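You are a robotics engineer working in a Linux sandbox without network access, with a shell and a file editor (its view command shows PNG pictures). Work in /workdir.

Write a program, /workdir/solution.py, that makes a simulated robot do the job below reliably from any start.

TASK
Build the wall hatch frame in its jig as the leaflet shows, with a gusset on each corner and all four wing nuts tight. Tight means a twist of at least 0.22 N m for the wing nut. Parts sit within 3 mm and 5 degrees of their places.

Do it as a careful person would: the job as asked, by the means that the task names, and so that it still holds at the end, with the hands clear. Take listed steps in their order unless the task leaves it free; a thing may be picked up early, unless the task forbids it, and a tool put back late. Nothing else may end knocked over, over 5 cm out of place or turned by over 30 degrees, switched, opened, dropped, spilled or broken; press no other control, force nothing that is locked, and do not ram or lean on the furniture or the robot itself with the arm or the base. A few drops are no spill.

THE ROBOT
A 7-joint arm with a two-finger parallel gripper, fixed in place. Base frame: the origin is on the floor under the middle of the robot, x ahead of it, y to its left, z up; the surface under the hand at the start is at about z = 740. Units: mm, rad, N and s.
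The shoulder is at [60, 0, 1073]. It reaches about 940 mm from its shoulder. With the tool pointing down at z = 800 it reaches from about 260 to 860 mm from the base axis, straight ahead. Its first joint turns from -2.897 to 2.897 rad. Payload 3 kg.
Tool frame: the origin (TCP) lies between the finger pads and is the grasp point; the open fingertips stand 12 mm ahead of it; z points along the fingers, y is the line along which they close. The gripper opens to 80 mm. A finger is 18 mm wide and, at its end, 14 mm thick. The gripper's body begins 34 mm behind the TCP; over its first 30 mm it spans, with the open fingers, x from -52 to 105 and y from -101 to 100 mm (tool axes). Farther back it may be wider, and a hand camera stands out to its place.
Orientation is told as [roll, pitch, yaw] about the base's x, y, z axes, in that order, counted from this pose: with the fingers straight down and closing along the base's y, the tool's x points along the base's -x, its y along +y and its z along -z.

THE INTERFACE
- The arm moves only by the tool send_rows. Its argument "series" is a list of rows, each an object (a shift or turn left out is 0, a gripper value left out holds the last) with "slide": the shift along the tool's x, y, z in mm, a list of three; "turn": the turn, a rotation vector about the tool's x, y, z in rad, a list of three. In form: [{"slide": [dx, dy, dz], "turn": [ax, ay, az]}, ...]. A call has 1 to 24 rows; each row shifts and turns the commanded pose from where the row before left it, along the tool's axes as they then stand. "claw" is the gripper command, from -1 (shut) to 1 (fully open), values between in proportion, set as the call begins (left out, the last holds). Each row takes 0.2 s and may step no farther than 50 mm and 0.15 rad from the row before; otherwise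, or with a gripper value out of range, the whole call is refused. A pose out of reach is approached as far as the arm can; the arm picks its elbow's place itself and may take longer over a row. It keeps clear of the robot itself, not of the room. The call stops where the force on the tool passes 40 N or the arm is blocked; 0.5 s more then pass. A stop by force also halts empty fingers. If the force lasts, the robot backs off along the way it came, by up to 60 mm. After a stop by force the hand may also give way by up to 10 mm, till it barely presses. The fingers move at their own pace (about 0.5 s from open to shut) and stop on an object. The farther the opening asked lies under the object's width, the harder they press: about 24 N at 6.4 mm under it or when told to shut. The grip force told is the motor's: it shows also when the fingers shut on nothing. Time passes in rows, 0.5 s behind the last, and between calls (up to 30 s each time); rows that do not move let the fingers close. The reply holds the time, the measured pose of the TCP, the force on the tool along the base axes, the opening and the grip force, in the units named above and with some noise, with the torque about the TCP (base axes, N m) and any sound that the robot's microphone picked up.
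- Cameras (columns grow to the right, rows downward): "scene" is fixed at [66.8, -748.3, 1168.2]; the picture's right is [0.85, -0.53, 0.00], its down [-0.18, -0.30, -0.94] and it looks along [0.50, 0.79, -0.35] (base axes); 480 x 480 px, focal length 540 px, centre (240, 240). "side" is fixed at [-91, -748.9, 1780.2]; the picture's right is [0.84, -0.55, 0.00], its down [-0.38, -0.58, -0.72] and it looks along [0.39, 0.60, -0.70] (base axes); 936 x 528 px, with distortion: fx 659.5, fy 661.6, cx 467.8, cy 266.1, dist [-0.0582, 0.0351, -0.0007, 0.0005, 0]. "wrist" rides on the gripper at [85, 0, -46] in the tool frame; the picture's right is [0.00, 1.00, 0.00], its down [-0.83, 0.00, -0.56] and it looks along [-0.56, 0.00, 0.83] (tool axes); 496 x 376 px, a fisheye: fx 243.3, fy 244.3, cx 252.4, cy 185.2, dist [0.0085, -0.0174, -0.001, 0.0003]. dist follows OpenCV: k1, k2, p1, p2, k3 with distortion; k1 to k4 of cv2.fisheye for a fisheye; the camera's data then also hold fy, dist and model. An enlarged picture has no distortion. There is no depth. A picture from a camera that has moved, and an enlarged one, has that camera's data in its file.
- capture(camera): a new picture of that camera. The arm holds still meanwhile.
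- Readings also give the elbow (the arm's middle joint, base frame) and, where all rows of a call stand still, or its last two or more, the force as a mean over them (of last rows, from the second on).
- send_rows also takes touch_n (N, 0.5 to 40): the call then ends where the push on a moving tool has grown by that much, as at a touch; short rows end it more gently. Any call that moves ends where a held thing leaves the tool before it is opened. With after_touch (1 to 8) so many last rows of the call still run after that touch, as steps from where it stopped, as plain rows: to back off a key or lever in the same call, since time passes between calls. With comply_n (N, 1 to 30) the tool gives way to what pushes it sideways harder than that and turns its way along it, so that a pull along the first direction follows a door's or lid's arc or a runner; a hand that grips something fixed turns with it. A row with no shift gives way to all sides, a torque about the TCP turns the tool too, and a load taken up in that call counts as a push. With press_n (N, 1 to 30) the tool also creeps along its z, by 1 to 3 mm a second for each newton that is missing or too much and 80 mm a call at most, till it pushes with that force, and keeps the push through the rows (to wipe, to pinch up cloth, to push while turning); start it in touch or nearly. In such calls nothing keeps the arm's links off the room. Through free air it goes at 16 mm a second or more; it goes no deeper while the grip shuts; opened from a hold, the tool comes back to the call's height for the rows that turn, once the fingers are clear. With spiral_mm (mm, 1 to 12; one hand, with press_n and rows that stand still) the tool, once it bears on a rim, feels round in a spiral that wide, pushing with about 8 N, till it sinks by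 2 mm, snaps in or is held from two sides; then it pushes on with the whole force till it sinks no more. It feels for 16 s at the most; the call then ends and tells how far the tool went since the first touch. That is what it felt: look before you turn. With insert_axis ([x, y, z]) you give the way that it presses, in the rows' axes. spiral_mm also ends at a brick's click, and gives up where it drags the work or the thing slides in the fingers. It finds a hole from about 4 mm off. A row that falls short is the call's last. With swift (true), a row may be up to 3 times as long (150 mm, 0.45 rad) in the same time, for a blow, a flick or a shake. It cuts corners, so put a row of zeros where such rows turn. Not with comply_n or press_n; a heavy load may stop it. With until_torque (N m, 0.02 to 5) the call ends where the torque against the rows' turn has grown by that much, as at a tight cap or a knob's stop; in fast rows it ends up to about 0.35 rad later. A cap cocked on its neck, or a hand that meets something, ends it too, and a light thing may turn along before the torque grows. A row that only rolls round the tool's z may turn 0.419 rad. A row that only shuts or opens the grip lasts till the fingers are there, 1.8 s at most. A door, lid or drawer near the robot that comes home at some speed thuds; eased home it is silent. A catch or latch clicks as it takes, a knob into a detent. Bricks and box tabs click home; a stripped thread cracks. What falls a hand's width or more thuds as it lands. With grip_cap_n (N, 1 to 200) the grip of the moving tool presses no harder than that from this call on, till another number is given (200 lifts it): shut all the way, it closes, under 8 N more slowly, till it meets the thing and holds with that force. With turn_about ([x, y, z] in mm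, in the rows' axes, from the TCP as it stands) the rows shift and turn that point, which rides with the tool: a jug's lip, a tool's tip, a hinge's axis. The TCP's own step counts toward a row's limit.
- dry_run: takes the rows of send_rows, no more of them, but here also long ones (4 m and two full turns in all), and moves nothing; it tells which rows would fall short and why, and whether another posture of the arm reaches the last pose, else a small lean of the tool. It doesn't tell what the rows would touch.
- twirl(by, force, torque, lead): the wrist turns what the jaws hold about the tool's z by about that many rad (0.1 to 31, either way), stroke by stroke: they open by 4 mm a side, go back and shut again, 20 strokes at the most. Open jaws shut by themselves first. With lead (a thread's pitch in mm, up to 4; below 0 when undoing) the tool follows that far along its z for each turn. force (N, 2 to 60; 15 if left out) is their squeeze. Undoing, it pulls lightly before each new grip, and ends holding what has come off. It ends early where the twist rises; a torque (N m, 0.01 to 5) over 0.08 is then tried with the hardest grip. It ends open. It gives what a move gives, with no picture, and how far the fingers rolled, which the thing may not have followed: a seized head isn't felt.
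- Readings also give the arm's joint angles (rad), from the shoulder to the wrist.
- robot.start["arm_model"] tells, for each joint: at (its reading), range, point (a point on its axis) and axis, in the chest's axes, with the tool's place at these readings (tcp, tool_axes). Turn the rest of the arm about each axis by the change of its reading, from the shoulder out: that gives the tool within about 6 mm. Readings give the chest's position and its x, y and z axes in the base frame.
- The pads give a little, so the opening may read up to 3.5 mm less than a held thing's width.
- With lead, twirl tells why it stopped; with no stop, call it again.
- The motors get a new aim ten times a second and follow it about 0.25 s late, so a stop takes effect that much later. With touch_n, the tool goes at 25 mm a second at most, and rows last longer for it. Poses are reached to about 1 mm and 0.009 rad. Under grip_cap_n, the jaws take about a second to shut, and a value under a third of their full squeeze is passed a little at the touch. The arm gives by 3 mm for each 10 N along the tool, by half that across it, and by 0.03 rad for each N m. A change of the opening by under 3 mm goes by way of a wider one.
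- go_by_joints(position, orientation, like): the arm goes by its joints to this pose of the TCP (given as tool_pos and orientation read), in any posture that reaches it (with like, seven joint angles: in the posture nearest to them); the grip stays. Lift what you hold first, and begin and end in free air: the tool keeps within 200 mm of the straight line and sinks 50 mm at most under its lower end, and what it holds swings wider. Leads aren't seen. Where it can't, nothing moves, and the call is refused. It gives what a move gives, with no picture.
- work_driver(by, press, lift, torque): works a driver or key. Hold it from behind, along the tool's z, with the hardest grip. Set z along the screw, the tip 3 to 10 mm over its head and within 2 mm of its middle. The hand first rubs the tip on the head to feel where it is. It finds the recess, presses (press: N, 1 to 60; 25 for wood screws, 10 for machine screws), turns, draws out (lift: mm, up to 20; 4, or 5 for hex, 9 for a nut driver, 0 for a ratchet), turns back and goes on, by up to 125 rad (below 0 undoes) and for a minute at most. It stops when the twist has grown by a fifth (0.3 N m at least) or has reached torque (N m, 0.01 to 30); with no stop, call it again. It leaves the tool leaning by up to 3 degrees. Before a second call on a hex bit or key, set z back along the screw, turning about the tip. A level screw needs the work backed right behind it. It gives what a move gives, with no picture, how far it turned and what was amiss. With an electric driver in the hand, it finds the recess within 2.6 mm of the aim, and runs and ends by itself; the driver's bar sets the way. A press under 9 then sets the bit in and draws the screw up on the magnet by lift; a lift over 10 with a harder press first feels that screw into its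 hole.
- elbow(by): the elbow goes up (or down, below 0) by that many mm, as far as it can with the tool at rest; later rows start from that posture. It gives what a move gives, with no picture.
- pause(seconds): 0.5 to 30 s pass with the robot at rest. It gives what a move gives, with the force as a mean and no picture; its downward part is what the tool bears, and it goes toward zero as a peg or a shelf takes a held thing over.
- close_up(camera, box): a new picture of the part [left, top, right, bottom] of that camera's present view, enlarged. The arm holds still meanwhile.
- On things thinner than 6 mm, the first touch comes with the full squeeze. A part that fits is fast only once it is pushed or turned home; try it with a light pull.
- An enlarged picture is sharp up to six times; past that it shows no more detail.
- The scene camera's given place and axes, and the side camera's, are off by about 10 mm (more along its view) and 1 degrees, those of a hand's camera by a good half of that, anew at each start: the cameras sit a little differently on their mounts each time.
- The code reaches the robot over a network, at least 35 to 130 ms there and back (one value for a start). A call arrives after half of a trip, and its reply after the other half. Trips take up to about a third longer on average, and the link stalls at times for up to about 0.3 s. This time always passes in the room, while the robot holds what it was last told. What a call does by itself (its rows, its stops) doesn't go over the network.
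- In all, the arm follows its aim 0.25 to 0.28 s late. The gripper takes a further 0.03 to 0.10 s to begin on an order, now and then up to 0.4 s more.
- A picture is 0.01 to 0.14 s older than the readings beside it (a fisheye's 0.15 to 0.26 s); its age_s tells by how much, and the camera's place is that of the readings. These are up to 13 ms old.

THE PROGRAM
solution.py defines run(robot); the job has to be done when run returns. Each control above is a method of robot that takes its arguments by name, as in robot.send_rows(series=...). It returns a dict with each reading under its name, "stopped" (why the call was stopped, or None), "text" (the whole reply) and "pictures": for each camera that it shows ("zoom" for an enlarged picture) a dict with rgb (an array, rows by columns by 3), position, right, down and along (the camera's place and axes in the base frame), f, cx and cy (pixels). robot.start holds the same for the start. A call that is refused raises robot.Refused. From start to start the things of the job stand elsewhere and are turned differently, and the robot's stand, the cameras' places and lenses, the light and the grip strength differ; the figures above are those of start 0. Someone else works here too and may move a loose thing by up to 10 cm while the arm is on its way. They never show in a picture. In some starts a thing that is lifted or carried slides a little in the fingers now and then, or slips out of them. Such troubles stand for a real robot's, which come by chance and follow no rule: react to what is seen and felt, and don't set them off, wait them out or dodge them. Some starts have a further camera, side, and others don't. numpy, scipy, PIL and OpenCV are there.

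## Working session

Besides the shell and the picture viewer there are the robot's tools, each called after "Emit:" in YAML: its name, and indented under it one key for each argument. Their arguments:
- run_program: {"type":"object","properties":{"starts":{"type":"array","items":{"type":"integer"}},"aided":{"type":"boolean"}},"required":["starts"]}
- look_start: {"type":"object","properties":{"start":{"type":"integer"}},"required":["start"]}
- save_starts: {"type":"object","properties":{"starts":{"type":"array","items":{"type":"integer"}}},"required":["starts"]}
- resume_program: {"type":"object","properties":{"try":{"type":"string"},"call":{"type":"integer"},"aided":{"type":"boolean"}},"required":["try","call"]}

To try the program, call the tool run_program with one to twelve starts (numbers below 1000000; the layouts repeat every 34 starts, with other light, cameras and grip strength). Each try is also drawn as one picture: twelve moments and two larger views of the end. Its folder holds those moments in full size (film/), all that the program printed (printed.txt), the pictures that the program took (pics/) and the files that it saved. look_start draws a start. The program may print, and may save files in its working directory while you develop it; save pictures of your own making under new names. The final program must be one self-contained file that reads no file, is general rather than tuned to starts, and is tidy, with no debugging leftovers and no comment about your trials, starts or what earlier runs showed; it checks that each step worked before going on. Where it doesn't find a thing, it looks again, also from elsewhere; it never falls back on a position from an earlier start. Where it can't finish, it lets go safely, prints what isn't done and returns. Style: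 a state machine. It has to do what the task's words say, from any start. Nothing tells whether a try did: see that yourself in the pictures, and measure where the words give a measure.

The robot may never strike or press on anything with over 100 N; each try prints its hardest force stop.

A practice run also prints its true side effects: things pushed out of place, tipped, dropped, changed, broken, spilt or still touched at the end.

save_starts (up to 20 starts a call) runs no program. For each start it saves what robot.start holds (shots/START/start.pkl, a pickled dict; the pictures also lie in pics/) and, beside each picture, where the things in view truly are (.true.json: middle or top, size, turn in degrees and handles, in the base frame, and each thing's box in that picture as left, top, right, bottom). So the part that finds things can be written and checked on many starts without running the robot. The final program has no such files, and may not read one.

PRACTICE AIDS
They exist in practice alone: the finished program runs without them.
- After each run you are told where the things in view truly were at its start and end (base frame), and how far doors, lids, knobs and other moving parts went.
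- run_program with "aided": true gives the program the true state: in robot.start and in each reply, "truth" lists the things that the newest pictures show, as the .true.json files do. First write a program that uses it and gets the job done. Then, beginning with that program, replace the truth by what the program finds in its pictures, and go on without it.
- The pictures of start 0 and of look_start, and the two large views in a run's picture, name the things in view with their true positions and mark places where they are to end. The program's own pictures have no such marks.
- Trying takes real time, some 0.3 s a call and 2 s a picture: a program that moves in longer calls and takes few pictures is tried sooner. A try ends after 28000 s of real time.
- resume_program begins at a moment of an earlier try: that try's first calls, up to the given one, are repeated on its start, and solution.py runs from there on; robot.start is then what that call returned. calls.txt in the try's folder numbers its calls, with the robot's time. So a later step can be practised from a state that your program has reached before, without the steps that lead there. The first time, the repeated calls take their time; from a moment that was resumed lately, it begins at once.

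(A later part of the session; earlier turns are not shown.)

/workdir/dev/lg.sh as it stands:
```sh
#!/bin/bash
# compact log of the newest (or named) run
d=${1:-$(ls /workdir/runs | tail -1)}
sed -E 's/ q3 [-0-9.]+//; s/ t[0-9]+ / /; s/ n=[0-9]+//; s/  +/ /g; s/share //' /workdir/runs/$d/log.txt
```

```bash
cd /workdir/dev; ./lg.sh 022_start2 | awk '/^98:|^9[0-9]: approach.*gusset/{p=1} p' | grep -v "^   stock" | awk '/approach.*gusset/{p=1} /approach.*wing/{exit} p' | cut -c1-170
```

```text
100: approach @269 gusset [135.6 -166.2 -12.0] -> [-115.0 75.0 38.0] fit grip [-12.5 -.2 15.0] w49.5 [.00 .00 .00 .00 .00] open 66 cost 2.0
 270 claw=0.637 [133.6 -177.7 87.1] o[.005 .000 1.385] F[.1 -.3 -.1] M[-.04 .01 .01] w65.5 
 fit gusset view 271 0.97 moved [-.07 .20 .00] [.000 -.000 -.000] at [135.40 -166.20 -12.00] 1.388
101: grasp @271 
 272 touch_n=4 [132.6 -179.3 15.1] o[-.003 .004 1.385] F[.1 .1 .1] M[-.02 -.01 -.04] w65.5 
 273 [133.5 -177.8 16.1] o[-.002 -.004 1.389] F[-.2 .2 .0] M[-.01 .02 .00] w65.5 
 274 touch_n=4 [133.4 -179.3 4.3] o[-.002 -.004 1.389] F[.3 -.3 .0] M[.01 .04 -.01] w65.5 
 275 [133.1 -178.1 2.7] o[.002 .005 1.389] F[.0 .1 .3] M[.05 .02 -.02] w65.5 
 276 claw=-1 [133.3 -178.4 2.5] o[.002 .005 1.391] F[.0 .1 .0] M[.01 .03 -.02] w49.2 
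 hand 0.95 moved [-.22 .02 -.00] [-.000 -.002 -.000] view 277
102: bring @277 
 278 [-66.9 36.9 81.4] o[-.005 .004 -2.202] F[.3 -.4 -.4] M[.03 .01 .00] w49.2 
 279 [-114.4 87.0 80.0] o[-.000 .007 -1.576] F[.1 -.3 -.1] M[-.03 -.02 .02] w49.2 
103: aim @279 
 hand 0.94 moved [-.10 .02 .00] [-.000 .001 -.000] view 280
 fit rail view 280 0.70 moved [-.40 -.28 -.00] [-.000 .000 -.001] at [.18 90.26 -.00] 3.140
104: enter @280 
 281 [-115.1 87.2 74.6] o[-.000 .007 -1.568] F[.1 .1 -.3] M[.02 .02 .01] w49.2 
 282 touch_n=2.2 [-116.0 88.0 70.9] o[-.000 .007 -1.568] F[.7 -.8 .4] M[.01 .01 .00] w49.2 row 5: TOUCH 
 283 press_n=4.0 [-114.6 87.8 52.6] o[.002 .007 -1.568] F[-.7 -1.4 4.6] M[-.08 .07 .00] w49.2 
105: press @283 
 284 touch_n=8 comply_n=1.5 [-114.6 88.0 52.5] o[.002 .007 -1.568] F[-1.1 -1.6 5.5] M[-.12 .06 .01] w49.2 
106: release @284 
 285 claw=0.462 [-114.6 88.0 52.6] o[-.000 .007 -1.568] F[-.2 .2 .1] M[-.03 .01 -.01] w58.5 
 286 [-115.1 87.0 107.4] o[-.000 .007 -1.568] F[.0 -.2 .1] M[.01 .02 .02] w58.5 
 fit gusset view 287 0.93 moved [-.44 .81 .00] [.000 .000 .001] at [-114.19 75.44 38.00] -1.570
107: choose @287 
108: approach @287 gusset [-130.7 -191.7 -12.0] -> [-115.0 -75.0 38.0] fit grip [-.2 -12.5 15.0] w49.5 [.00 .00 .00 .00 .00] open 66 cost 2.0
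 288 claw=0.637 [-126.2 -202.2 89.7] o[.001 -.004 1.946] F[.1 -.0 -.1] M[.01 .02 .00] w65.1 
 fit gusset view 289 0.97 moved [-.30 .16 .00] [.000 -.000 .004] at [-131.06 -191.68 -12.00] 0.381
109: grasp @289 
 290 touch_n=4 [-125.6 -203.7 16.7] o[-.003 .005 1.946] F[-.1 .1 -.1] M[.00 -.03 -.01] w65.1 
 291 [-126.9 -204.2 15.6] o[.002 -.002 1.954] F[-.3 -.0 -.0] M[.03 .01 -.03] w65.1 
 292 touch_n=4 [-127.2 -203.2 3.5] o[.002 -.000 1.954] F[.1 .0 .2] M[.03 .01 -.03] w65.1 
 293 [-127.2 -203.2 2.4] o[.002 -.000 1.954] F[-.0 .3 -.1] M[-.02 -.01 .03] w65.1 
 294 claw=-1 [-127.2 -203.2 2.4] o[.002 -.000 1.954] F[.1 .2 .1] M[.01 .00 .00] w49.3 
 hand 0.94 moved [-.14 .01 -.00] [.000 -.001 .000] view 295
110: bring @295 
 296 [-115.0 -87.3 79.2] o[-.007 .006 1.565] F[.1 .1 -.2] M[.01 .04 .02] w49.3 
111: aim @296 
 hand 0.93 moved [-.00 .01 .00] [.000 -.000 .000] view 297
 fit rail view 297 0.77 moved [.01 .25 -.00] [-.000 .000 .001] at [.13 -90.87 -.00] 3.140
112: enter @297 
 298 [-114.5 -87.5 74.4] o[.002 .000 1.574] F[-.2 -.1 -.2] M[-.02 -.01 .00] w49.3 
 299 [-114.5 -87.5 74.5] o[.002 .000 1.574] F[-.1 .0 .1] M[.00 .00 .00] w49.3 
 300 touch_n=2.2 [-114.8 -87.3 66.8] o[.002 .000 1.574] F[-.1 .5 -.2] M[-.04 .01 -.01] w49.3 
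113: enter @300 
 301 [-115.7 -86.6 63.4] o[.002 .000 1.565] F[.2 .0 .0] M[.00 -.02 .03] w49.3 
 302 [-115.5 -88.0 63.1] o[.002 .000 1.574] F[-.3 -.2 .0] M[-.01 .00 -.01] w49.3 
 303 [-114.0 -87.8 63.3] o[.002 .000 1.574] F[.0 .0 .1] M[-.02 .02 -.01] w49.3 
 304 [-115.4 -88.0 63.2] o[-.007 .005 1.565] F[.0 .0 -.3] M[-.01 -.02 .00] w49.3 
 305 touch_n=2.2 [-114.9 -87.3 56.0] o[-.007 .005 1.565] F[.3 -.2 .1] M[-.02 -.02 .03] w49.3 
114: press @305 
 306 touch_n=8 comply_n=1.5 [-115.2 -86.8 52.4] o[-.003 .000 1.567] F[-.4 -.5 2.6] M[.05 -.01 .00] w49.3 
115: release @306 
 307 claw=0.462 [-116.0 -87.6 51.2] o[-.003 .000 1.567] F[.4 -.1 .5] M[.04 .03 -.01] w59.0 
 308 [-114.7 -87.8 111.7] o[-.003 .000 1.565] F[-.1 -.2 .3] M[.03 -.03 .00] w59.0 
 fit gusset view 309 0.91 moved [-.22 .02 -.00] [-.000 -.000 -.012] at [-115.22 -74.98 38.00] -0.012
116: choose @309 
117: approach @309 gusset [-40.1 -200.6 -12.0] -> [115.0 -75.0 38.0] fit grip [-.2 -12.5 15.0] w49.5 [.00 .00 .00 .00 .00] open 66 cost 2.7
 310 claw=0.637 [-38.9 -212.9 87.2] o[.002 -.002 1.467] F[-.3 -.3 .1] M[-.02 .00 .01] w66.0 
 fit gusset view 311 0.97 moved [-.37 .29 .00] [.000 -.000 -.001] at [-40.47 -200.23 -12.00] -0.107
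118: grasp @311 
 312 touch_n=4 [-45.0 -212.9 16.1] o[.000 -.002 1.469] F[.1 -.2 -.0] M[.02 .04 .03] w66.0 
 313 [-42.1 -212.3 16.1] o[-.007 .004 1.460] F[.2 .2 .0] M[.00 -.03 -.02] w66.0 
 314 touch_n=4 [-42.7 -212.2 3.4] o[.002 -.002 1.461] F[.1 -.1 -.1] M[-.01 .00 .02] w66.0 
 315 [-41.6 -212.4 2.7] o[.002 -.002 1.469] F[.3 .1 .1] M[.00 .00 -.03] w66.0 
 316 claw=-1 [-41.6 -212.4 2.6] o[.002 -.002 1.469] F[-.1 .0 -.1] M[.01 -.03 -.01] w48.8 
 hand 0.96 moved [-.60 .01 -.01] [.000 -.003 .000] view 317
119: bring @317 
 318 [128.3 -75.8 79.4] o[.000 .003 3.137] F[.1 .3 .1] M[.01 .00 -.04] w48.8 
120: aim @318 
 hand 0.93 moved [-.10 .01 -.00] [.000 -.000 .000] view 319
 fit rail view 319 0.81 moved [.01 -.05 -.00] [.000 .000 -.000] at [.12 -90.82 -.00] 3.140
121: enter @319 
 320 [126.9 -75.8 74.1] o[.002 .003 3.137] F[.1 .0 -.7] M[-.02 .05 .01] w48.8 
 321 [127.9 -76.0 75.5] o[-.004 -.003 -3.135] F[-.1 .0 .1] M[-.02 -.02 .05] w48.8 
 322 touch_n=2.2 [128.1 -75.5 66.0] o[-.004 -.003 -3.137] F[-.4 .0 .0] M[.00 -.03 -.02] w48.8 
122: enter @322 
 323 [128.1 -75.9 63.5] o[.009 -.001 -3.136] F[-.4 -.1 -.5] M[-.01 -.01 -.02] w48.8 
 324 touch_n=2.2 [128.0 -76.1 59.7] o[.009 -.001 -3.136] F[-.1 -.2 .0] M[.02 .01 -.02] w48.8 row 4: TOUCH 
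 325 press_n=4.0 [128.2 -75.0 52.3] o[-.004 -.002 3.136] F[-.7 -.1 4.4] M[-.04 .15 .00] w48.8 
123: press @325 
 326 touch_n=8 comply_n=1.5 [128.2 -75.0 52.2] o[-.002 -.002 3.136] F[-1.1 -.7 6.9] M[-.03 .20 .01] w48.8 
124: release @326 
 327 claw=0.462 [128.2 -75.2 52.3] o[-.002 -.002 3.136] F[.0 .1 .1] M[.02 .00 -.02] w58.9 
 328 [128.1 -75.3 109.8] o[-.002 -.002 3.136] F[.1 -.3 .2] M[-.02 .03 -.02] w58.9 
 fit gusset view 329 0.93 moved [-.01 -.87 -.00] [-.000 .000 -.009] at [115.87 -75.01 38.00] 1.561
125: choose @329 
126: approach @329 gusset [33.3 -194.6 -12.0] -> [115.0 75.0 38.0] fit grip [-.2 -12.5 15.0] w49.5 [.00 .00 .00 .00 .00] open 66 cost 3.3
 330 claw=0.637 [35.9 -206.6 87.5] o[-.005 .000 1.719] F[.1 .3 -.1] M[.00 .04 .00] w65.9 
 fit gusset view 331 0.97 moved [-.37 -.12 -.00] [.000 -.000 .002] at [32.93 -194.74 -12.00] 0.149
127: grasp @331 
 332 touch_n=4 [33.3 -207.7 16.3] o[.002 -.004 1.719] F[-.2 -.1 -.3] M[-.02 -.01 .00] w65.9 
 333 [34.5 -207.2 16.7] o[-.005 .002 1.719] F[-.1 .1 -.1] M[.03 .00 -.02] w65.9 
 334 touch_n=4 [34.5 -207.5 1.9] o[.007 .003 1.719] F[-.0 -.4 .0] M[.00 -.02 .00] w65.9 
 335 [34.4 -206.7 3.0] o[.002 -.003 1.719] F[-.0 -.5 .2] M[-.04 -.04 -.02] w65.9 
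 336 claw=-1 [34.1 -206.7 2.8] o[-.003 .002 1.722] F[.1 .1 -.0] M[.00 -.03 -.01] w48.7 
 hand 0.96 moved [-1.03 .01 -.01] [.000 -.002 -.000] view 337
128: bring @337 
 338 [106.5 55.7 81.7] o[-.002 .007 -1.917] F[-.4 -.9 -.8] M[.01 -.03 .00] w48.7 
 339 [116.2 88.4 81.5] o[.001 .010 -1.574] F[-.2 .1 -.2] M[.00 -.01 -.03] w48.7 
129: aim @339 
 hand 0.94 moved [-.14 .01 -.00] [.000 .001 -.000] view 340
 fit rail view 340 0.88 moved [-.41 -.18 -.00] [-.000 -.000 .001] at [.59 90.45 -.00] -3.142
130: enter @340 
 341 [116.0 88.0 74.3] o[-.004 .002 -1.566] F[.2 -.2 .0] M[.04 -.04 -.02] w48.7 
 342 touch_n=2.2 [115.0 88.3 70.8] o[-.004 .002 -1.566] F[.3 .8 -.6] M[.01 -.02 .00] w48.7 row 5: TOUCH 
 343 press_n=4.0 [116.2 88.4 52.4] o[-.000 .001 -1.570] F[-.9 -.5 4.0] M[-.02 .07 -.02] w48.7 
131: press @343 
 344 touch_n=8 comply_n=1.5 [116.2 88.4 52.4] o[-.000 .003 -1.570] F[-.9 -.6 5.3] M[-.02 .10 .03] w48.7 
132: release @344 
 345 claw=0.462 [116.2 88.4 52.5] o[.002 .001 -1.568] F[-.2 -.1 .1] M[.03 -.01 .03] w59.1 
 346 [115.3 87.2 108.8] o[.002 .001 -1.568] F[-.2 -.1 .4] M[.00 -.02 -.01] w59.1 
 fit gusset view 347 0.94 moved [-1.40 -.54 -.00] [-.000 -.000 .004] at [116.40 75.54 38.00] -3.138
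133: choose @347 
```

View /workdir/runs/022_start2/film.png

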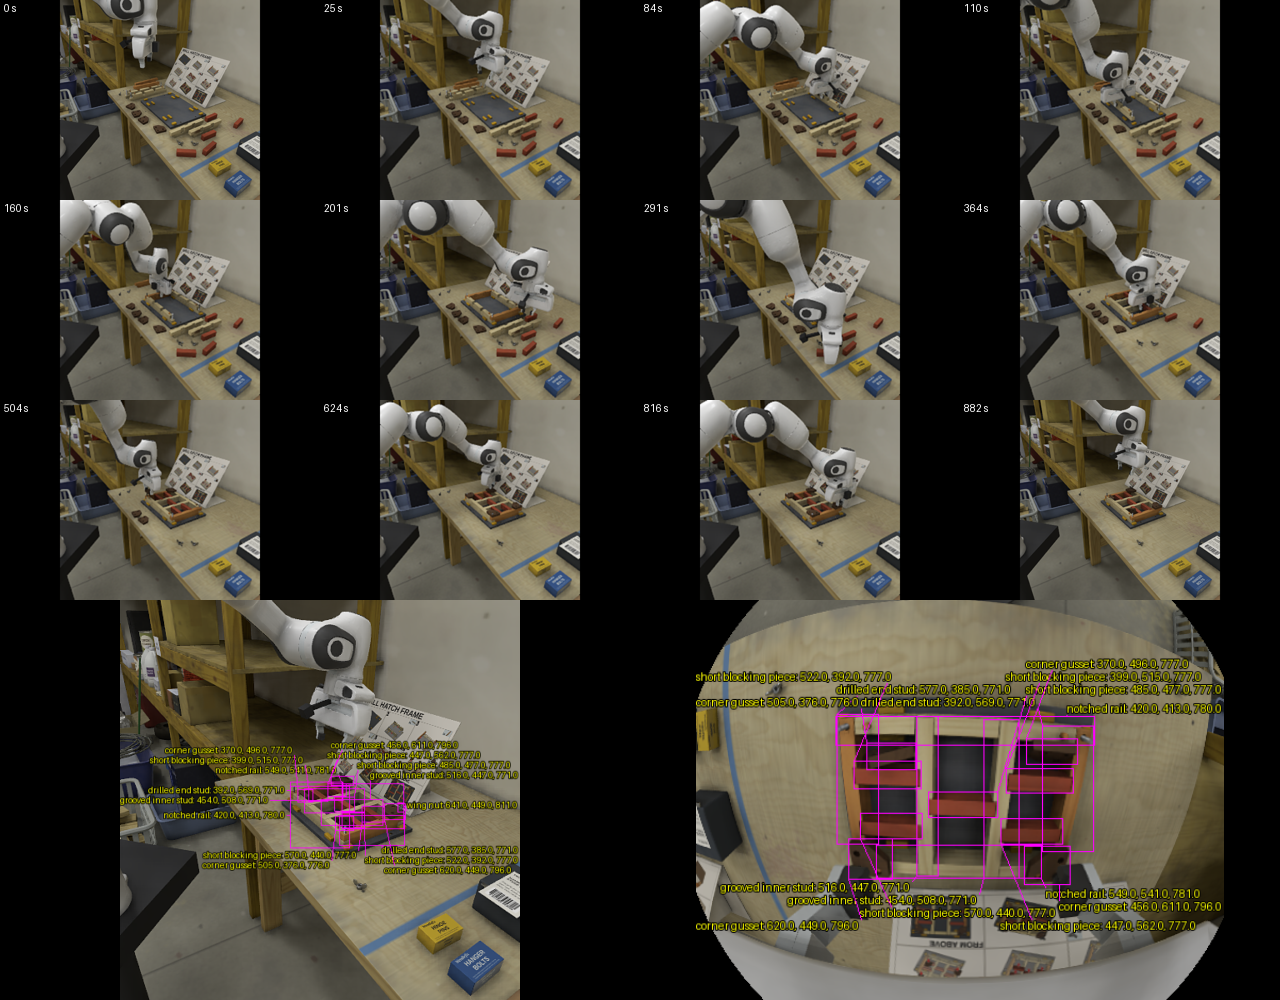

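```bash
cd /workdir/dev; ./lg.sh 022_start2 | awk '/approach.*wing/{p=1} p' | cut -c1-150 | sed 's/ o\[[^ ]* [^ ]* / y[/' | grep -v "claw=0.075" | head -95
```

```text
134: approach @347 wing nut [302.5 -94.7 -12.0] -> [-130.5 90.5 50.0] fit grip [.0 .0 14.5] w13.6 [.00 .00 .00 .00 .00] open 30 cost 2.5
 348 claw=-0.26 [262.2 -55.4 93.8] y[1.529] F[-.1 .2 .4] M[.01 -.01 .01] w29.7 
 349 claw=-0.26 [302.6 -95.3 88.6] y[.658] F[.1 -.2 -.1] M[-.01 -.01 .00] w29.7 
 fit wing nut view 350 0.87 moved [.06 .20 .00] [.000 -.000 .011] at [302.43 -94.52 -12.00] 0.668
135: grasp @350 
 351 touch_n=4 [301.9 -93.5 21.7] y[.657] F[-.3 -.1 .0] M[-.02 .00 .00] w29.7 
 352 [302.3 -94.9 21.9] y[.671] F[-.1 -.0 -.1] M[-.02 -.01 .00] w29.7 
 353 touch_n=4 [302.7 -93.9 2.5] y[.672] F[-.2 .3 -.2] M[.01 .00 .01] w29.7 
 354 [303.1 -94.6 2.5] y[.663] F[-.1 .0 -.1] M[.00 .03 .03] w29.7 
 355 claw=-1 [303.1 -94.7 2.4] y[.663] F[-.1 .1 -.1] M[-.03 .02 -.02] w12.6 
 hand 0.90 moved [.14 .02 -.00] [.000 -.000 .000] view 356
136: bring @356 
 357 [-100.4 73.8 81.9] y[-2.924] F[-1.3 -.3 .3] M[-.02 -.01 -.02] w12.6 
 358 [-131.7 88.2 81.8] y[-2.709] F[-.1 -.1 -.0] M[-.02 .00 .00] w12.6 
137: aim @358 
 hand 0.92 moved [-.09 .02 .00] [.000 .000 .000] view 359
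 fit rail view 359 0.00 moved [-.00 .00 .00] [.000 -.000 -.000] at [.59 90.45 -.00] -3.142
138: start_thread @359 
 360 [-130.7 89.9 74.0] y[-2.714] F[-.1 .6 -.2] M[-.01 -.02 -.01] w12.6 
 361 [-130.5 89.9 74.0] y[-2.714] F[-.2 .2 -.2] M[.02 .01 .00] w12.6 
 362 touch_n=2.5 [-130.3 89.6 70.1] y[-2.714] F[-.4 1.0 1.1] M[.03 .04 .02] w12.6 row 5: TOUCH 
 363 press_n=3 [-129.9 90.3 69.6] y[.424] F[-.5 -.1 2.9] M[.05 .03 -.03] w12.6 
 364 [-129.6 89.7 70.9] y[.424] F[.3 -.0 -2.5] M[.09 .07 -.01] w12.6 
 365 [-130.1 89.9 69.9] y[.424] F[-.3 .3 -1.0] M[-.02 .02 -.01] w12.6 
139: tighten @366 
 368 claw=-1 until_torque=0.2 [-130.0 90.3 64.9] y[.422] F[.6 -.4 .1] M[-.01 .00 -.03] w13.0 
 370 claw=-1 until_torque=0.2 [-130.7 90.7 64.8] y[.420] F[-.8 .8 2.6] M[-.01 -.05 -.04] w12.9 
 372 claw=-1 until_torque=0.2 [-130.5 90.6 64.1] y[.417] F[-2.5 2.4 -.0] M[.03 .03 .00] w13.2 
 374 claw=-1 until_torque=0.2 [-131.1 90.1 64.6] y[.413] F[-3.5 3.6 .3] M[-.05 -.02 .04] w13.2 
 376 claw=-1 until_torque=0.2 [-132.2 90.6 66.0] y[.425] F[-6.2 5.3 -.1] M[.05 .03 .03] w13.3 
 378 claw=-1 until_torque=0.2 [-133.7 89.6 65.3] y[.422] F[-9.5 9.7 1.1] M[.07 .00 .07] w12.9 
 380 claw=-1 until_torque=0.2 [-124.7 86.3 63.4] y[2.213] F[-2.6 -3.0 4.1] M[.00 .08 .07] w12.1 row 7: the torque grew by the amount asked 
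 382 claw=-1 until_torque=0.2 [-130.2 91.8 64.3] y[.417] F[-3.1 -.5 -.1] M[-.12 .06 .01] w12.5 
 384 claw=-1 until_torque=0.2 [-130.4 89.5 64.2] y[.415] F[-1.5 2.5 -.0] M[-.04 .00 -.03] w12.5 
 386 claw=-1 until_torque=0.2 [-130.9 91.3 64.9] y[.422] F[-2.6 1.9 .0] M[.02 .03 -.02] w12.5 
 388 claw=-1 until_torque=0.2 [-131.3 89.7 64.3] y[.422] F[-4.8 4.4 -.1] M[.04 .03 .03] w12.0 
 390 claw=-1 until_torque=0.2 [-132.9 90.1 64.8] y[.424] F[-8.5 6.6 .7] M[-.01 .04 .01] w12.1 
 392 claw=-1 until_torque=0.2 [-124.2 89.6 64.3] y[2.792] F[-1.3 -.8 1.9] M[.03 .03 .02] w12.4 row 6: the torque grew by the amount asked 
 394 claw=-1 until_torque=0.2 [-130.4 90.8 64.3] y[2.563] F[-1.5 -1.9 .0] M[-.04 -.04 .00] w12.4 row 5: the torque grew by the amount asked
 396 claw=-1 until_torque=0.2 [-129.8 90.7 64.5] y[2.249] F[-1.4 .9 .0] M[-.05 -.01 -.07] w12.7 row 5: the torque grew by the amount asked 
 398 claw=-1 until_torque=0.2 [-130.1 90.8 64.8] y[1.993] F[-.5 1.1 .0] M[-.02 .00 .01] w12.5 row 5: the torque grew by the amount asked 
 400 claw=-1 until_torque=0.2 [-130.2 90.6 63.8] y[1.632] F[-.4 -.7 -.1] M[-.02 -.07 -.04] w12.1 row 5: the torque grew by the amount asked
 402 claw=-1 until_torque=0.2 [-129.8 90.8 64.7] y[1.478] F[-1.4 .9 -.1] M[-.05 .02 -.07] w12.3 row 4: the torque grew by the amount asked 
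 404 claw=-1 until_torque=0.2 [-130.1 90.6 64.7] y[1.249] F[-.6 -.2 1.2] M[-.04 .02 -.07] w12.3 row 5: the torque grew by the amount asked 
 406 claw=-1 until_torque=0.2 [-130.2 90.9 64.7] y[1.083] F[-.4 .7 .3] M[-.02 .01 .17] w12.1 row 5: the torque grew by the amount asked 
 407 [-130.0 91.1 64.7] y[0.972] F[1.3 .8 -.2] M[-.03 -.05 .64] w12.8 
 409 [-130.7 89.9 95.4] y[0.955] F[.0 -.0 .7] M[.00 .00 .03] w42.4 
 fit wing nut view 410 0.58 moved [-.35 -.21 -.23] [.000 -.000 -.033] at [-130.43 90.10 49.77] 1.172
140: choose @410 
141: approach @410 wing nut [-326.6 -126.1 -12.0] -> [130.5 90.5 50.0] fit grip [.0 .0 14.5] w13.6 [.00 .00 .00 .00 .00] open 30 cost 2.5
 411 claw=-0.26 [-327.7 -125.6 89.8] y[1.960] F[-.1 .1 .0] M[.01 .02 .00] w29.8 
 fit wing nut view 412 0.87 moved [-.36 .38 -.00] [-.000 -.000 .011] at [-326.85 -126.54 -12.00] 1.972
142: grasp @412 
 413 touch_n=4 [-324.6 -125.6 20.2] y[1.967] F[.0 .4 -.2] M[.00 .04 -.03] w29.8 
 414 [-327.0 -127.4 21.6] y[1.975] F[-.3 .2 .0] M[-.01 .01 .01] w29.8 
 415 touch_n=4 [-327.2 -126.1 2.8] y[1.975] F[-.1 .3 -.1] M[-.01 -.03 .00] w29.8 
 416 [-327.1 -126.0 2.9] y[1.967] F[.3 -.4 .0] M[-.05 -.05 -.04] w29.8 
 417 claw=-1 [-327.1 -126.0 2.9] y[1.967] F[.1 -.1 -.0] M[.00 -.01 .00] w12.7 
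 hand 0.85 moved [.07 .01 .00] [.000 -.000 .000] view 418
143: bring @418 
 419 [130.7 90.4 78.5] y[-3.074] F[-.2 -.0 .2] M[.01 .00 .03] w12.7 
144: aim @419 
 hand 0.84 moved [-.01 .02 -.00] [.000 -.000 -.000] view 420
 fit rail view 420 0.80 moved [-.01 .23 .00] [-.000 .000 -.001] at [.59 90.22 -.00] 3.141
145: start_thread @420 
 421 [130.2 89.9 75.1] y[-3.065] F[-.1 -.1 .1] M[.02 .02 -.01] w12.7 
 422 touch_n=2.5 [130.5 90.5 70.4] y[-3.065] F[.5 -.5 .4] M[.00 -.03 .03] w12.7 row 5: TOUCH 
 423 press_n=3 [131.2 90.2 69.9] y[.076] F[2.3 -2.7 2.7] M[-.02 -.01 .03] w12.7 
 424 [131.0 90.8 70.9] y[.078] F[1.9 -2.1 -1.2] M[.01 -.02 .01] w12.7 
 425 [131.0 90.8 70.4] y[.078] F[2.9 -1.9 -.6] M[-.06 -.03 .00] w12.7 
146: tighten @426 
 428 claw=-1 until_torque=0.2 [131.1 89.7 64.4] y[.070] F[3.9 .1 -.1] M[.01 -.03 .03] w13.2 
 430 claw=-1 until_torque=0.2 [131.2 89.6 64.6] y[.069] F[2.9 1.4 .1] M[-.08 -.03 -.02] w13.0 
 432 claw=-1 until_torque=0.2 [130.7 91.1 64.1] y[.069] F[1.5 -1.7 .0] M[.05 -.03 .00] w13.1 
 434 claw=-1 until_torque=0.2 [130.7 89.8 64.4] y[.064] F[2.1 2.3 .3] M[.00 .00 .02] w13.0 
 436 claw=-1 until_torque=0.2 [130.9 89.8 64.2] y[.064] F[-.0 2.4 .1] M[.09 .04 -.06] w13.2 
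 438 claw=-1 until_torque=0.2 [130.5 90.5 64.4] y[.061] F[-2.8 3.3 -.2] M[.01 -.01 .00] w13.1 
 440 claw=-1 until_torque=0.2 [130.4 90.4 64.4] y[.062] F[-2.8 3.4 -.3] M[.12 -.03 -.02] w12.9 
 442 claw=-1 until_torque=0.2 [129.8 90.3 64.9] y[.069] F[-2.7 4.9 -.1] M[.00 .02 .00] w12.6 
 444 claw=-1 until_torque=0.2 [128.6 90.2 65.3] y[.066] F[-4.5 8.6 .2] M[.22 -.04 -.01] w12.5 
 446 claw=-1 until_torque=0.2 [127.3 89.9 63.9] y[.075] F[-8.7 11.3 .2] M[.22 .08 .05] w12.6 
 448 claw=-1 until_torque=0.2 [128.8 90.1 65.0] y[.078] F[-12.7 13.0 .3] M[.26 .11 .05] w12.7 
 450 claw=-1 until_torque=0.2 [136.1 84.1 65.6] y[1.958] F[-10.9 .3 4.3] M[.04 .12 .08] w9.4 row 7: the torque grew by the amount asked 
 452 claw=-1 until_torque=0.2 [131.2 91.1 64.1] y[1.200] F[-1.8 -1.4 -.3] M[.06 .05 -.04] w32.6 row 5: the torque grew by the amount asked 
 454 claw=-1 until_torque=0.2 [130.9 91.1 65.0] y[1.078] F[-.7 1.2 -.8] M[-.01 .01 -.03] w32.2 row 4: the torque grew by the amount asked 
 456 claw=-1 until_torque=0.2 [131.0 90.1 65.1] y[1.019] F[.0 .3 -.8] M[.03 .08 -.04] w32.2 row 4: the torque grew by the amount asked 
 458 claw=-1 until_torque=0.2 [130.7 90.3 64.3] y[.932] F[.5 1.3 -.3] M[-.06 -.03 -.15] w29.9 row 4: the torque grew by the amount asked 
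 460 claw=-1 until_torque=0.2 [129.8 90.7 64.4] y[.078] F[-1.3 2.8 1.1] M[-.01 .03 .02] w12.1 
 462 claw=-1 until_torque=0.2 [132.4 90.1 64.3] y[3.033] F[-.3 -.1 -.5] M[.01 -.05 .01] w12.2 row 4: the torque grew by the amount asked 
 464 claw=-1 until_torque=0.2 [131.5 90.4 64.5] y[2.920] F[-.5 -1.1 .5] M[.05 -.04 .17] w12.0 row 4: the torque grew by the amount asked 
 465 [131.9 90.0 64.3] y[2.795] F[-.2 -.6 .3] M[-.02 .00 .11] w12.5 
 466 [131.0 90.5 64.4] y[2.679] F[.1 -1.0 -.0] M[.01 -.03 .07] w12.8 
 468 claw=-1 until_torque=0.2 [131.4 89.8 64.3] y[2.127] F[1.1 1.1 -.9] M[-.03 .04 -.03] w12.1 row 4: the torque grew by the amount asked 
 470 claw=-1 until_torque=0.2 [131.7 89.4 64.3] y[2.012] F[.4 -2.6 -1.3] M[.00 .04 -.09] w11.9 row 4: the torque grew by the amount asked 
 472 claw=-1 until_torque=0.2 [131.4 89.3 64.6] y[1.780] F[.7 .0 -.7] M[.06 .10 .04] w12.7 row 5: the torque grew by the amount asked 
```

```bash
cd /workdir; ls; ls dev dev/src; wc -l dev/src/*; cat dev/src/10_base.py dev/src/40_arm.py
```

```text
dev
pics
runs
shots
solution.py
start0
dev:
a1.py
a2.py
a3.py
a4.py
a5.py
a5.txt
a6.py
a7.py
a8.py
a9.py
b1.py
b2.py
b3.py
b4.py
b5.py
b6.py
b7.py
b8.py
build.py
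cal0.npy
chk.py
g0.py
g1.py
g2.py
g3.py
g4.py
g5.py
j1.py
j2.py
jig0.pkl
jigs.pkl
l0.png
l13.png
l9.png
layouts.pkl
lg.sh
lib0.py
m.png
m2.png
mo.py
mont.py
o1.txt
o2.txt
rv.py
sm.py
src
src_v1
t1.py
t2.py
t3.py
t4.py
t5.py
vis0.py
vt.py
wrap.py
x1.py

dev/src:
10_base.py
20_shapes.py
25_hand.py
30_vision.py
32_parts.py
40_arm.py
50_plan.py
60_job.py
  123 dev/src/10_base.py
  153 dev/src/20_shapes.py
   12 dev/src/25_hand.py
  192 dev/src/30_vision.py
  125 dev/src/32_parts.py
  148 dev/src/40_arm.py
  306 dev/src/50_plan.py
  331 dev/src/60_job.py
 1390 total
"""Builds the wall hatch frame in its jig.  Lengths are in mm, angles in rad; poses are 4 x 4 matrices."""
import functools
import itertools
import operator

import cv2
import numpy as np
from numpy.linalg import inv, norm
from scipy.spatial.transform import Rotation

PI = np.pi
UP = np.array([0., 0., 1.])
SIGNS = (-1, 1)
first = operator.itemgetter(0)


# ---------------------------------------------------------------- poses

def pose(at=(0, 0, 0), turn=(0, 0, 0)):
    T = np.eye(4)
    T[:3, :3] = Rotation.from_rotvec(turn).as_matrix()
    T[:3, 3] = at
    return T


def flat(x, y, z, yaw=0.):
    return pose((x, y, z), (0, 0, yaw))


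def carry(T, points):
    return np.asarray(points, float) @ T[:3, :3].T + T[:3, 3]


def shifted(T, by):
    return pose(by) @ T


def turn_of(T):
    return Rotation.from_matrix(T[:3, :3]).as_rotvec()


def yaw_of(T):
    return np.arctan2(T[1, 0], T[0, 0])


def wrap(angle, period=2 * PI):
    return (angle + period / 2) % period - period / 2


def unit(v):
    return v / (norm(v, axis=-1, keepdims=True) + 1e-12)


FINGERS_DOWN = np.diag([-1., 1., -1., 1.])


def tool_pose(at, yaw, pitch=0., roll=0.):
    T = pose(at)
    T[:3, :3] = Rotation.from_euler('xyz', [roll, pitch, yaw]).as_matrix()
    return T @ FINGERS_DOWN


def tool_angles(T):
    """Yaw, pitch and roll of a tool pose."""
    return Rotation.from_matrix((T @ FINGERS_DOWN)[:3, :3]).as_euler('xyz')[::-1]


def robust_step(J, r, weight, scale, sigma, offset=0.):
    """Least-squares step that cancels the residuals r; those far beyond `scale` count little.
    The unknowns, now at `offset`, are expected within `sigma` of zero."""
    prior = 1 / np.square(sigma)
    x = np.zeros(J.shape[1])
    for _ in range(5):
        w = weight / (1 + ((r + J @ x) / scale) ** 2)
        x = -np.linalg.solve(J.T @ (J * w[:, None]) + np.diag(prior), J.T @ (w * r) + prior * offset)
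    return x


# ---------------------------------------------------------------- boxes: rows are three axes, centre, half sizes

def boxes(*spans):
    """Boxes from spans (x0, x1, y0, y1, z0, z1)."""
    B = np.array(spans, float).reshape(-1, 3, 2)
    return np.concatenate([np.tile(np.eye(3), (len(B), 1, 1)), B.mean(2)[:, None], np.ptp(B, axis=2)[:, None] / 2], 1)


def moved(T, B):
    out = B.copy()
    out[:, :4] = B[:, :4] @ T[:3, :3].T
    out[:, 3] += T[:3, 3]
    return out


def corners(B):
    signs = np.array(list(itertools.product(SIGNS, repeat=3)))
    return (B[:, None, 3] + (signs * B[:, None, 4]) @ B[:, :3]).reshape(-1, 3)


def gap(A, B, far=40.):
    """Least distance between two sets of boxes by separating axes, up to `far`; below zero they overlap."""
    apart = A[:, None, 3] - B[None, :, 3]
    near = (abs(np.einsum('abj,bij->abi', apart, B[:, :3])) - B[None, :, 4]).max(2) - norm(A[:, None, 4], axis=2) < far
    i, j = np.nonzero(near)
    if not len(i):
        return far
    a, b = A[i], B[j]
    cross = np.cross(a[:, :3, None], b[:, None, :3] + 1e-6 * np.array([1, 2, 3])).reshape(-1, 9, 3)
    axes = np.concatenate([a[:, :3], b[:, :3], unit(cross)], 1)
    spans = sum(abs(axes @ c[:, :3].transpose(0, 2, 1)) @ c[:, 4, :, None] for c in (a, b))
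    return min(far, (abs(axes @ apart[i, j, :, None]) - spans).max(1).min())


def hidden(B, eye, points):
    """Which of the points the boxes hide from the eye."""
    if not len(B) or not len(points):
        return np.zeros(len(points), bool)
    length = norm(eye - points, axis=1, keepdims=True)
    axes = B[:, :3].reshape(-1, 3).T
    way = ((eye - points) / length @ axes).reshape(len(points), -1, 3)
    way[abs(way) < 1e-9] = 1e-9
    middle = ((B[:, :3] @ B[:, 3, :, None])[..., 0] - (points @ axes).reshape(way.shape)) / way
    half = B[:, 4] / abs(way)
    return (np.minimum((middle + half).min(2), length) - np.maximum((middle - half).max(2), 1.5) > 0.6).any(1)


# ---------------------------------------------------------------- the arm

SHOULDER = np.array([60., 0., 1073.])
UPPER_ARM, FOREARM, FOREARM_BEND, WRIST_OFFSET, WRIST_TO_TCP = 326.6, 392.8, 0.2116, 88., 207.
ROLL_MIDDLE, ROLL_HALF_RANGE = 0.785, 2.86             # of the tool's yaw, counted from the way the arm points


def bearing(point):
    return np.arctan2(point[1] - SHOULDER[1], point[0] - SHOULDER[0])


def wrist_yaw(T):
    """The tool's yaw, unwound so that the last joint stays within its range."""
    middle = bearing(T[:3, 3]) + ROLL_MIDDLE
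    return middle + wrap(tool_angles(T)[0] - middle)


def strain(T):
    """How hard the tool pose is to reach with the elbow up: 0 if easy, 1 or more if not at all."""
    hub, z = T[:3, 3] - WRIST_TO_TCP * T[:3, 2] - SHOULDER, T[:3, 2]
    out = unit(hub * (1, 1, 0))
    offset = unit(out - z * (out @ z))
    for _ in range(4):
        wrist = hub - WRIST_OFFSET * offset
        stretch, ahead = norm(wrist), unit(wrist * (1, 1, 0))
        cosine = (FOREARM ** 2 + stretch ** 2 - UPPER_ARM ** 2) / (2 * FOREARM * stretch)
        slope = np.arcsin(wrist[2] / stretch) - np.arccos(min(cosine, 1)) - FOREARM_BEND
        forearm = ahead * np.cos(slope) + UP * np.sin(slope)
        offset = unit(forearm - z * (forearm @ z))
    bend = np.arccos(forearm @ z) * np.sign(offset @ out - 0.3)
    roll = abs(wrap(np.arctan2(-offset @ T[:3, 1], -offset @ T[:3, 0]) - ROLL_MIDDLE))
    return max(0, (stretch - 690) / 23, (250 - stretch) / 35, (0.2 - bend) / 0.15, (roll - ROLL_HALF_RANGE + 0.5) / 0.3)


class Setback(Exception):
    """A step has not worked."""


STILL = {'slide': [0, 0, 0], 'turn': [0, 0, 0]}


class Arm:
    def __init__(self, robot):
        self.robot = robot
        self.loaded = False                  # whether the fingers should have something between them
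        self.read(robot.start)
        self.mount = told_mount(robot.start['pictures']['wrist'], self.pose)

    def read(self, reply):
        self.pose = tool_pose(reply['tool_pos'], *reply['orientation'][::-1])
        self.force, self.torque = np.array(reply.get('mean force', reply['contact_force'])), np.array(reply['wrist_torque'])
        self.width = reply['width']
        if self.loaded and self.width < 1:
            self.loaded = False
            raise Setback('the part has slipped out of the fingers')
        return reply['stopped']

    def rows(self, rows, **options):
        """Sends the rows; gives why they were stopped, or None."""
        for i in range(0, len(rows), 24):
            stopped = self.read(self.robot.send_rows(series=rows[i:i + 24], **options))
            if stopped:
                return stopped

    def move(self, *goals, step=45., **options):
        """Straight from goal to goal, easing in and out of each."""
        path = [self.pose]
        for goal in goals:
            path += between(path[-1], goal, step)
        return self.rows([row(inv(a) @ b) for a, b in zip(path, path[1:])] + [STILL] * 2, **options)

    def settle(self, goal, within, lever=30., tries=8):
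        """Moves to the goal and corrects what is missed, till a point `lever` from the TCP is that near on the level."""
        self.move(goal, step=20)
        for attempt in range(tries):
            miss, turn = (goal - self.pose)[:3, 3], turn_of(goal @ inv(self.pose))
            if norm(miss[:2]) + lever * abs(turn[2]) < within * (1 + attempt / 8) and abs(miss[2]) < 1:
                break
            self.move(shifted(pose(self.pose[:3, 3], 0.7 * turn) @ shifted(self.pose, -self.pose[:3, 3]), 0.7 * miss))

    def lower(self, z, **options):
        """Straight down or up to that height."""
        return self.move(shifted(self.pose, UP * (z - self.pose[2, 3])), **options)

    def wiggle(self, over, middle, radius, yaw, push):
        """Presses down over that pose while the point `middle` goes twice round a circle and swings by the yaw."""
        level = shifted(over, UP * (self.pose - over)[2, 3])
        goals = [pose(middle + radius * np.array([np.cos(t), np.sin(t), 0]), UP * yaw * np.sin(t / 2)) @ shifted(level, -middle)
                 for t in np.arange(12) * PI / 3]
        self.move(*goals, level, press_n=float(push), insert_axis=(-UP @ self.pose[:3, :3]).tolist())

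    def roll(self, by, step=0.4, **options):
        """Turns about the tool's z, once the fingers have done what they are told."""
        return self.rows([STILL] * 2 * ('claw' in options) + roll_rows(by, step) + [STILL] * 3, **options)

    def swing_to(self, goal, **options):
        """To a pose that lies mostly a roll away."""
        by = wrist_yaw(self.pose) - wrist_yaw(goal)
        ready = goal @ flat(0, 0, 0, -by)
        self.rows([STILL] * 2 + [row(inv(self.pose) @ ready)] + roll_rows(by, 0.4) + [STILL], **options)

    def shut(self):
        self.rows([STILL] * 3, claw=-1)

    def open(self, width):
        self.loaded = False
        self.rows([STILL] * 3, claw=claw_for(width))

    def look(self, half=135, at=None):
        """An enlarged picture of the hand camera, round its middle or round a point."""
        picture = self.robot.start['pictures']['wrist']
        middle = np.array([picture['cx'], picture['cy']])
        if at is not None:
            way = unit(carry(inv(self.pose @ self.mount), at))
            middle += picture['f'] * np.arccos(way[2]) * unit(way[:2])
        middle = np.clip(middle, half, np.array(picture['rgb'].shape[1::-1]) - half - (0, max(0, min(20, 376 - 2 * half))))
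        box = [int(round(v)) for v in (*(middle - half), *(middle + half))]
        return View(self.robot.close_up(camera='wrist', box=box)['pictures']['zoom'], self.pose, self.width, self.mount)


def claw_for(width):
    return float(np.clip(width / 40 - 1, -1, 1))


def row(T):
    return {'slide': T[:3, 3].tolist(), 'turn': turn_of(T).tolist()}


def roll_rows(by, step):
    n = int(abs(by) / step) + 1
    return [{'turn': [0, 0, float(by / n)]}] * n


def between(A, B, step):
    """Tool poses that lead from A to B, with half steps at both ends."""
    a, b = (np.r_[T[:3, 3], wrist_yaw(T), tool_angles(T)[1:]] for T in (A, B))
    n = int(max(norm(b[:3] - a[:3]) / step, (abs(b[3] - a[3]) + norm(b[4:] - a[4:])) / 0.14)) + 1
    shares = np.r_[np.arange(0.5, n), n] / n if n > 1 else [1]
    return [tool_pose(v[:3], *v[3:]) for v in (a + (b - a) * share for share in shares)]


def looking_at(point, distance, yaw, tilt, mount):
    """The tool pose whose camera looks at the point, tilted from straight down toward the yaw."""
    T = tool_pose((0, 0, 0), yaw, np.arccos(mount[2, 2]) - tilt)
    camera = T @ mount
    return shifted(T, point - distance * camera[:3, 2] - camera[:3, 3])
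```

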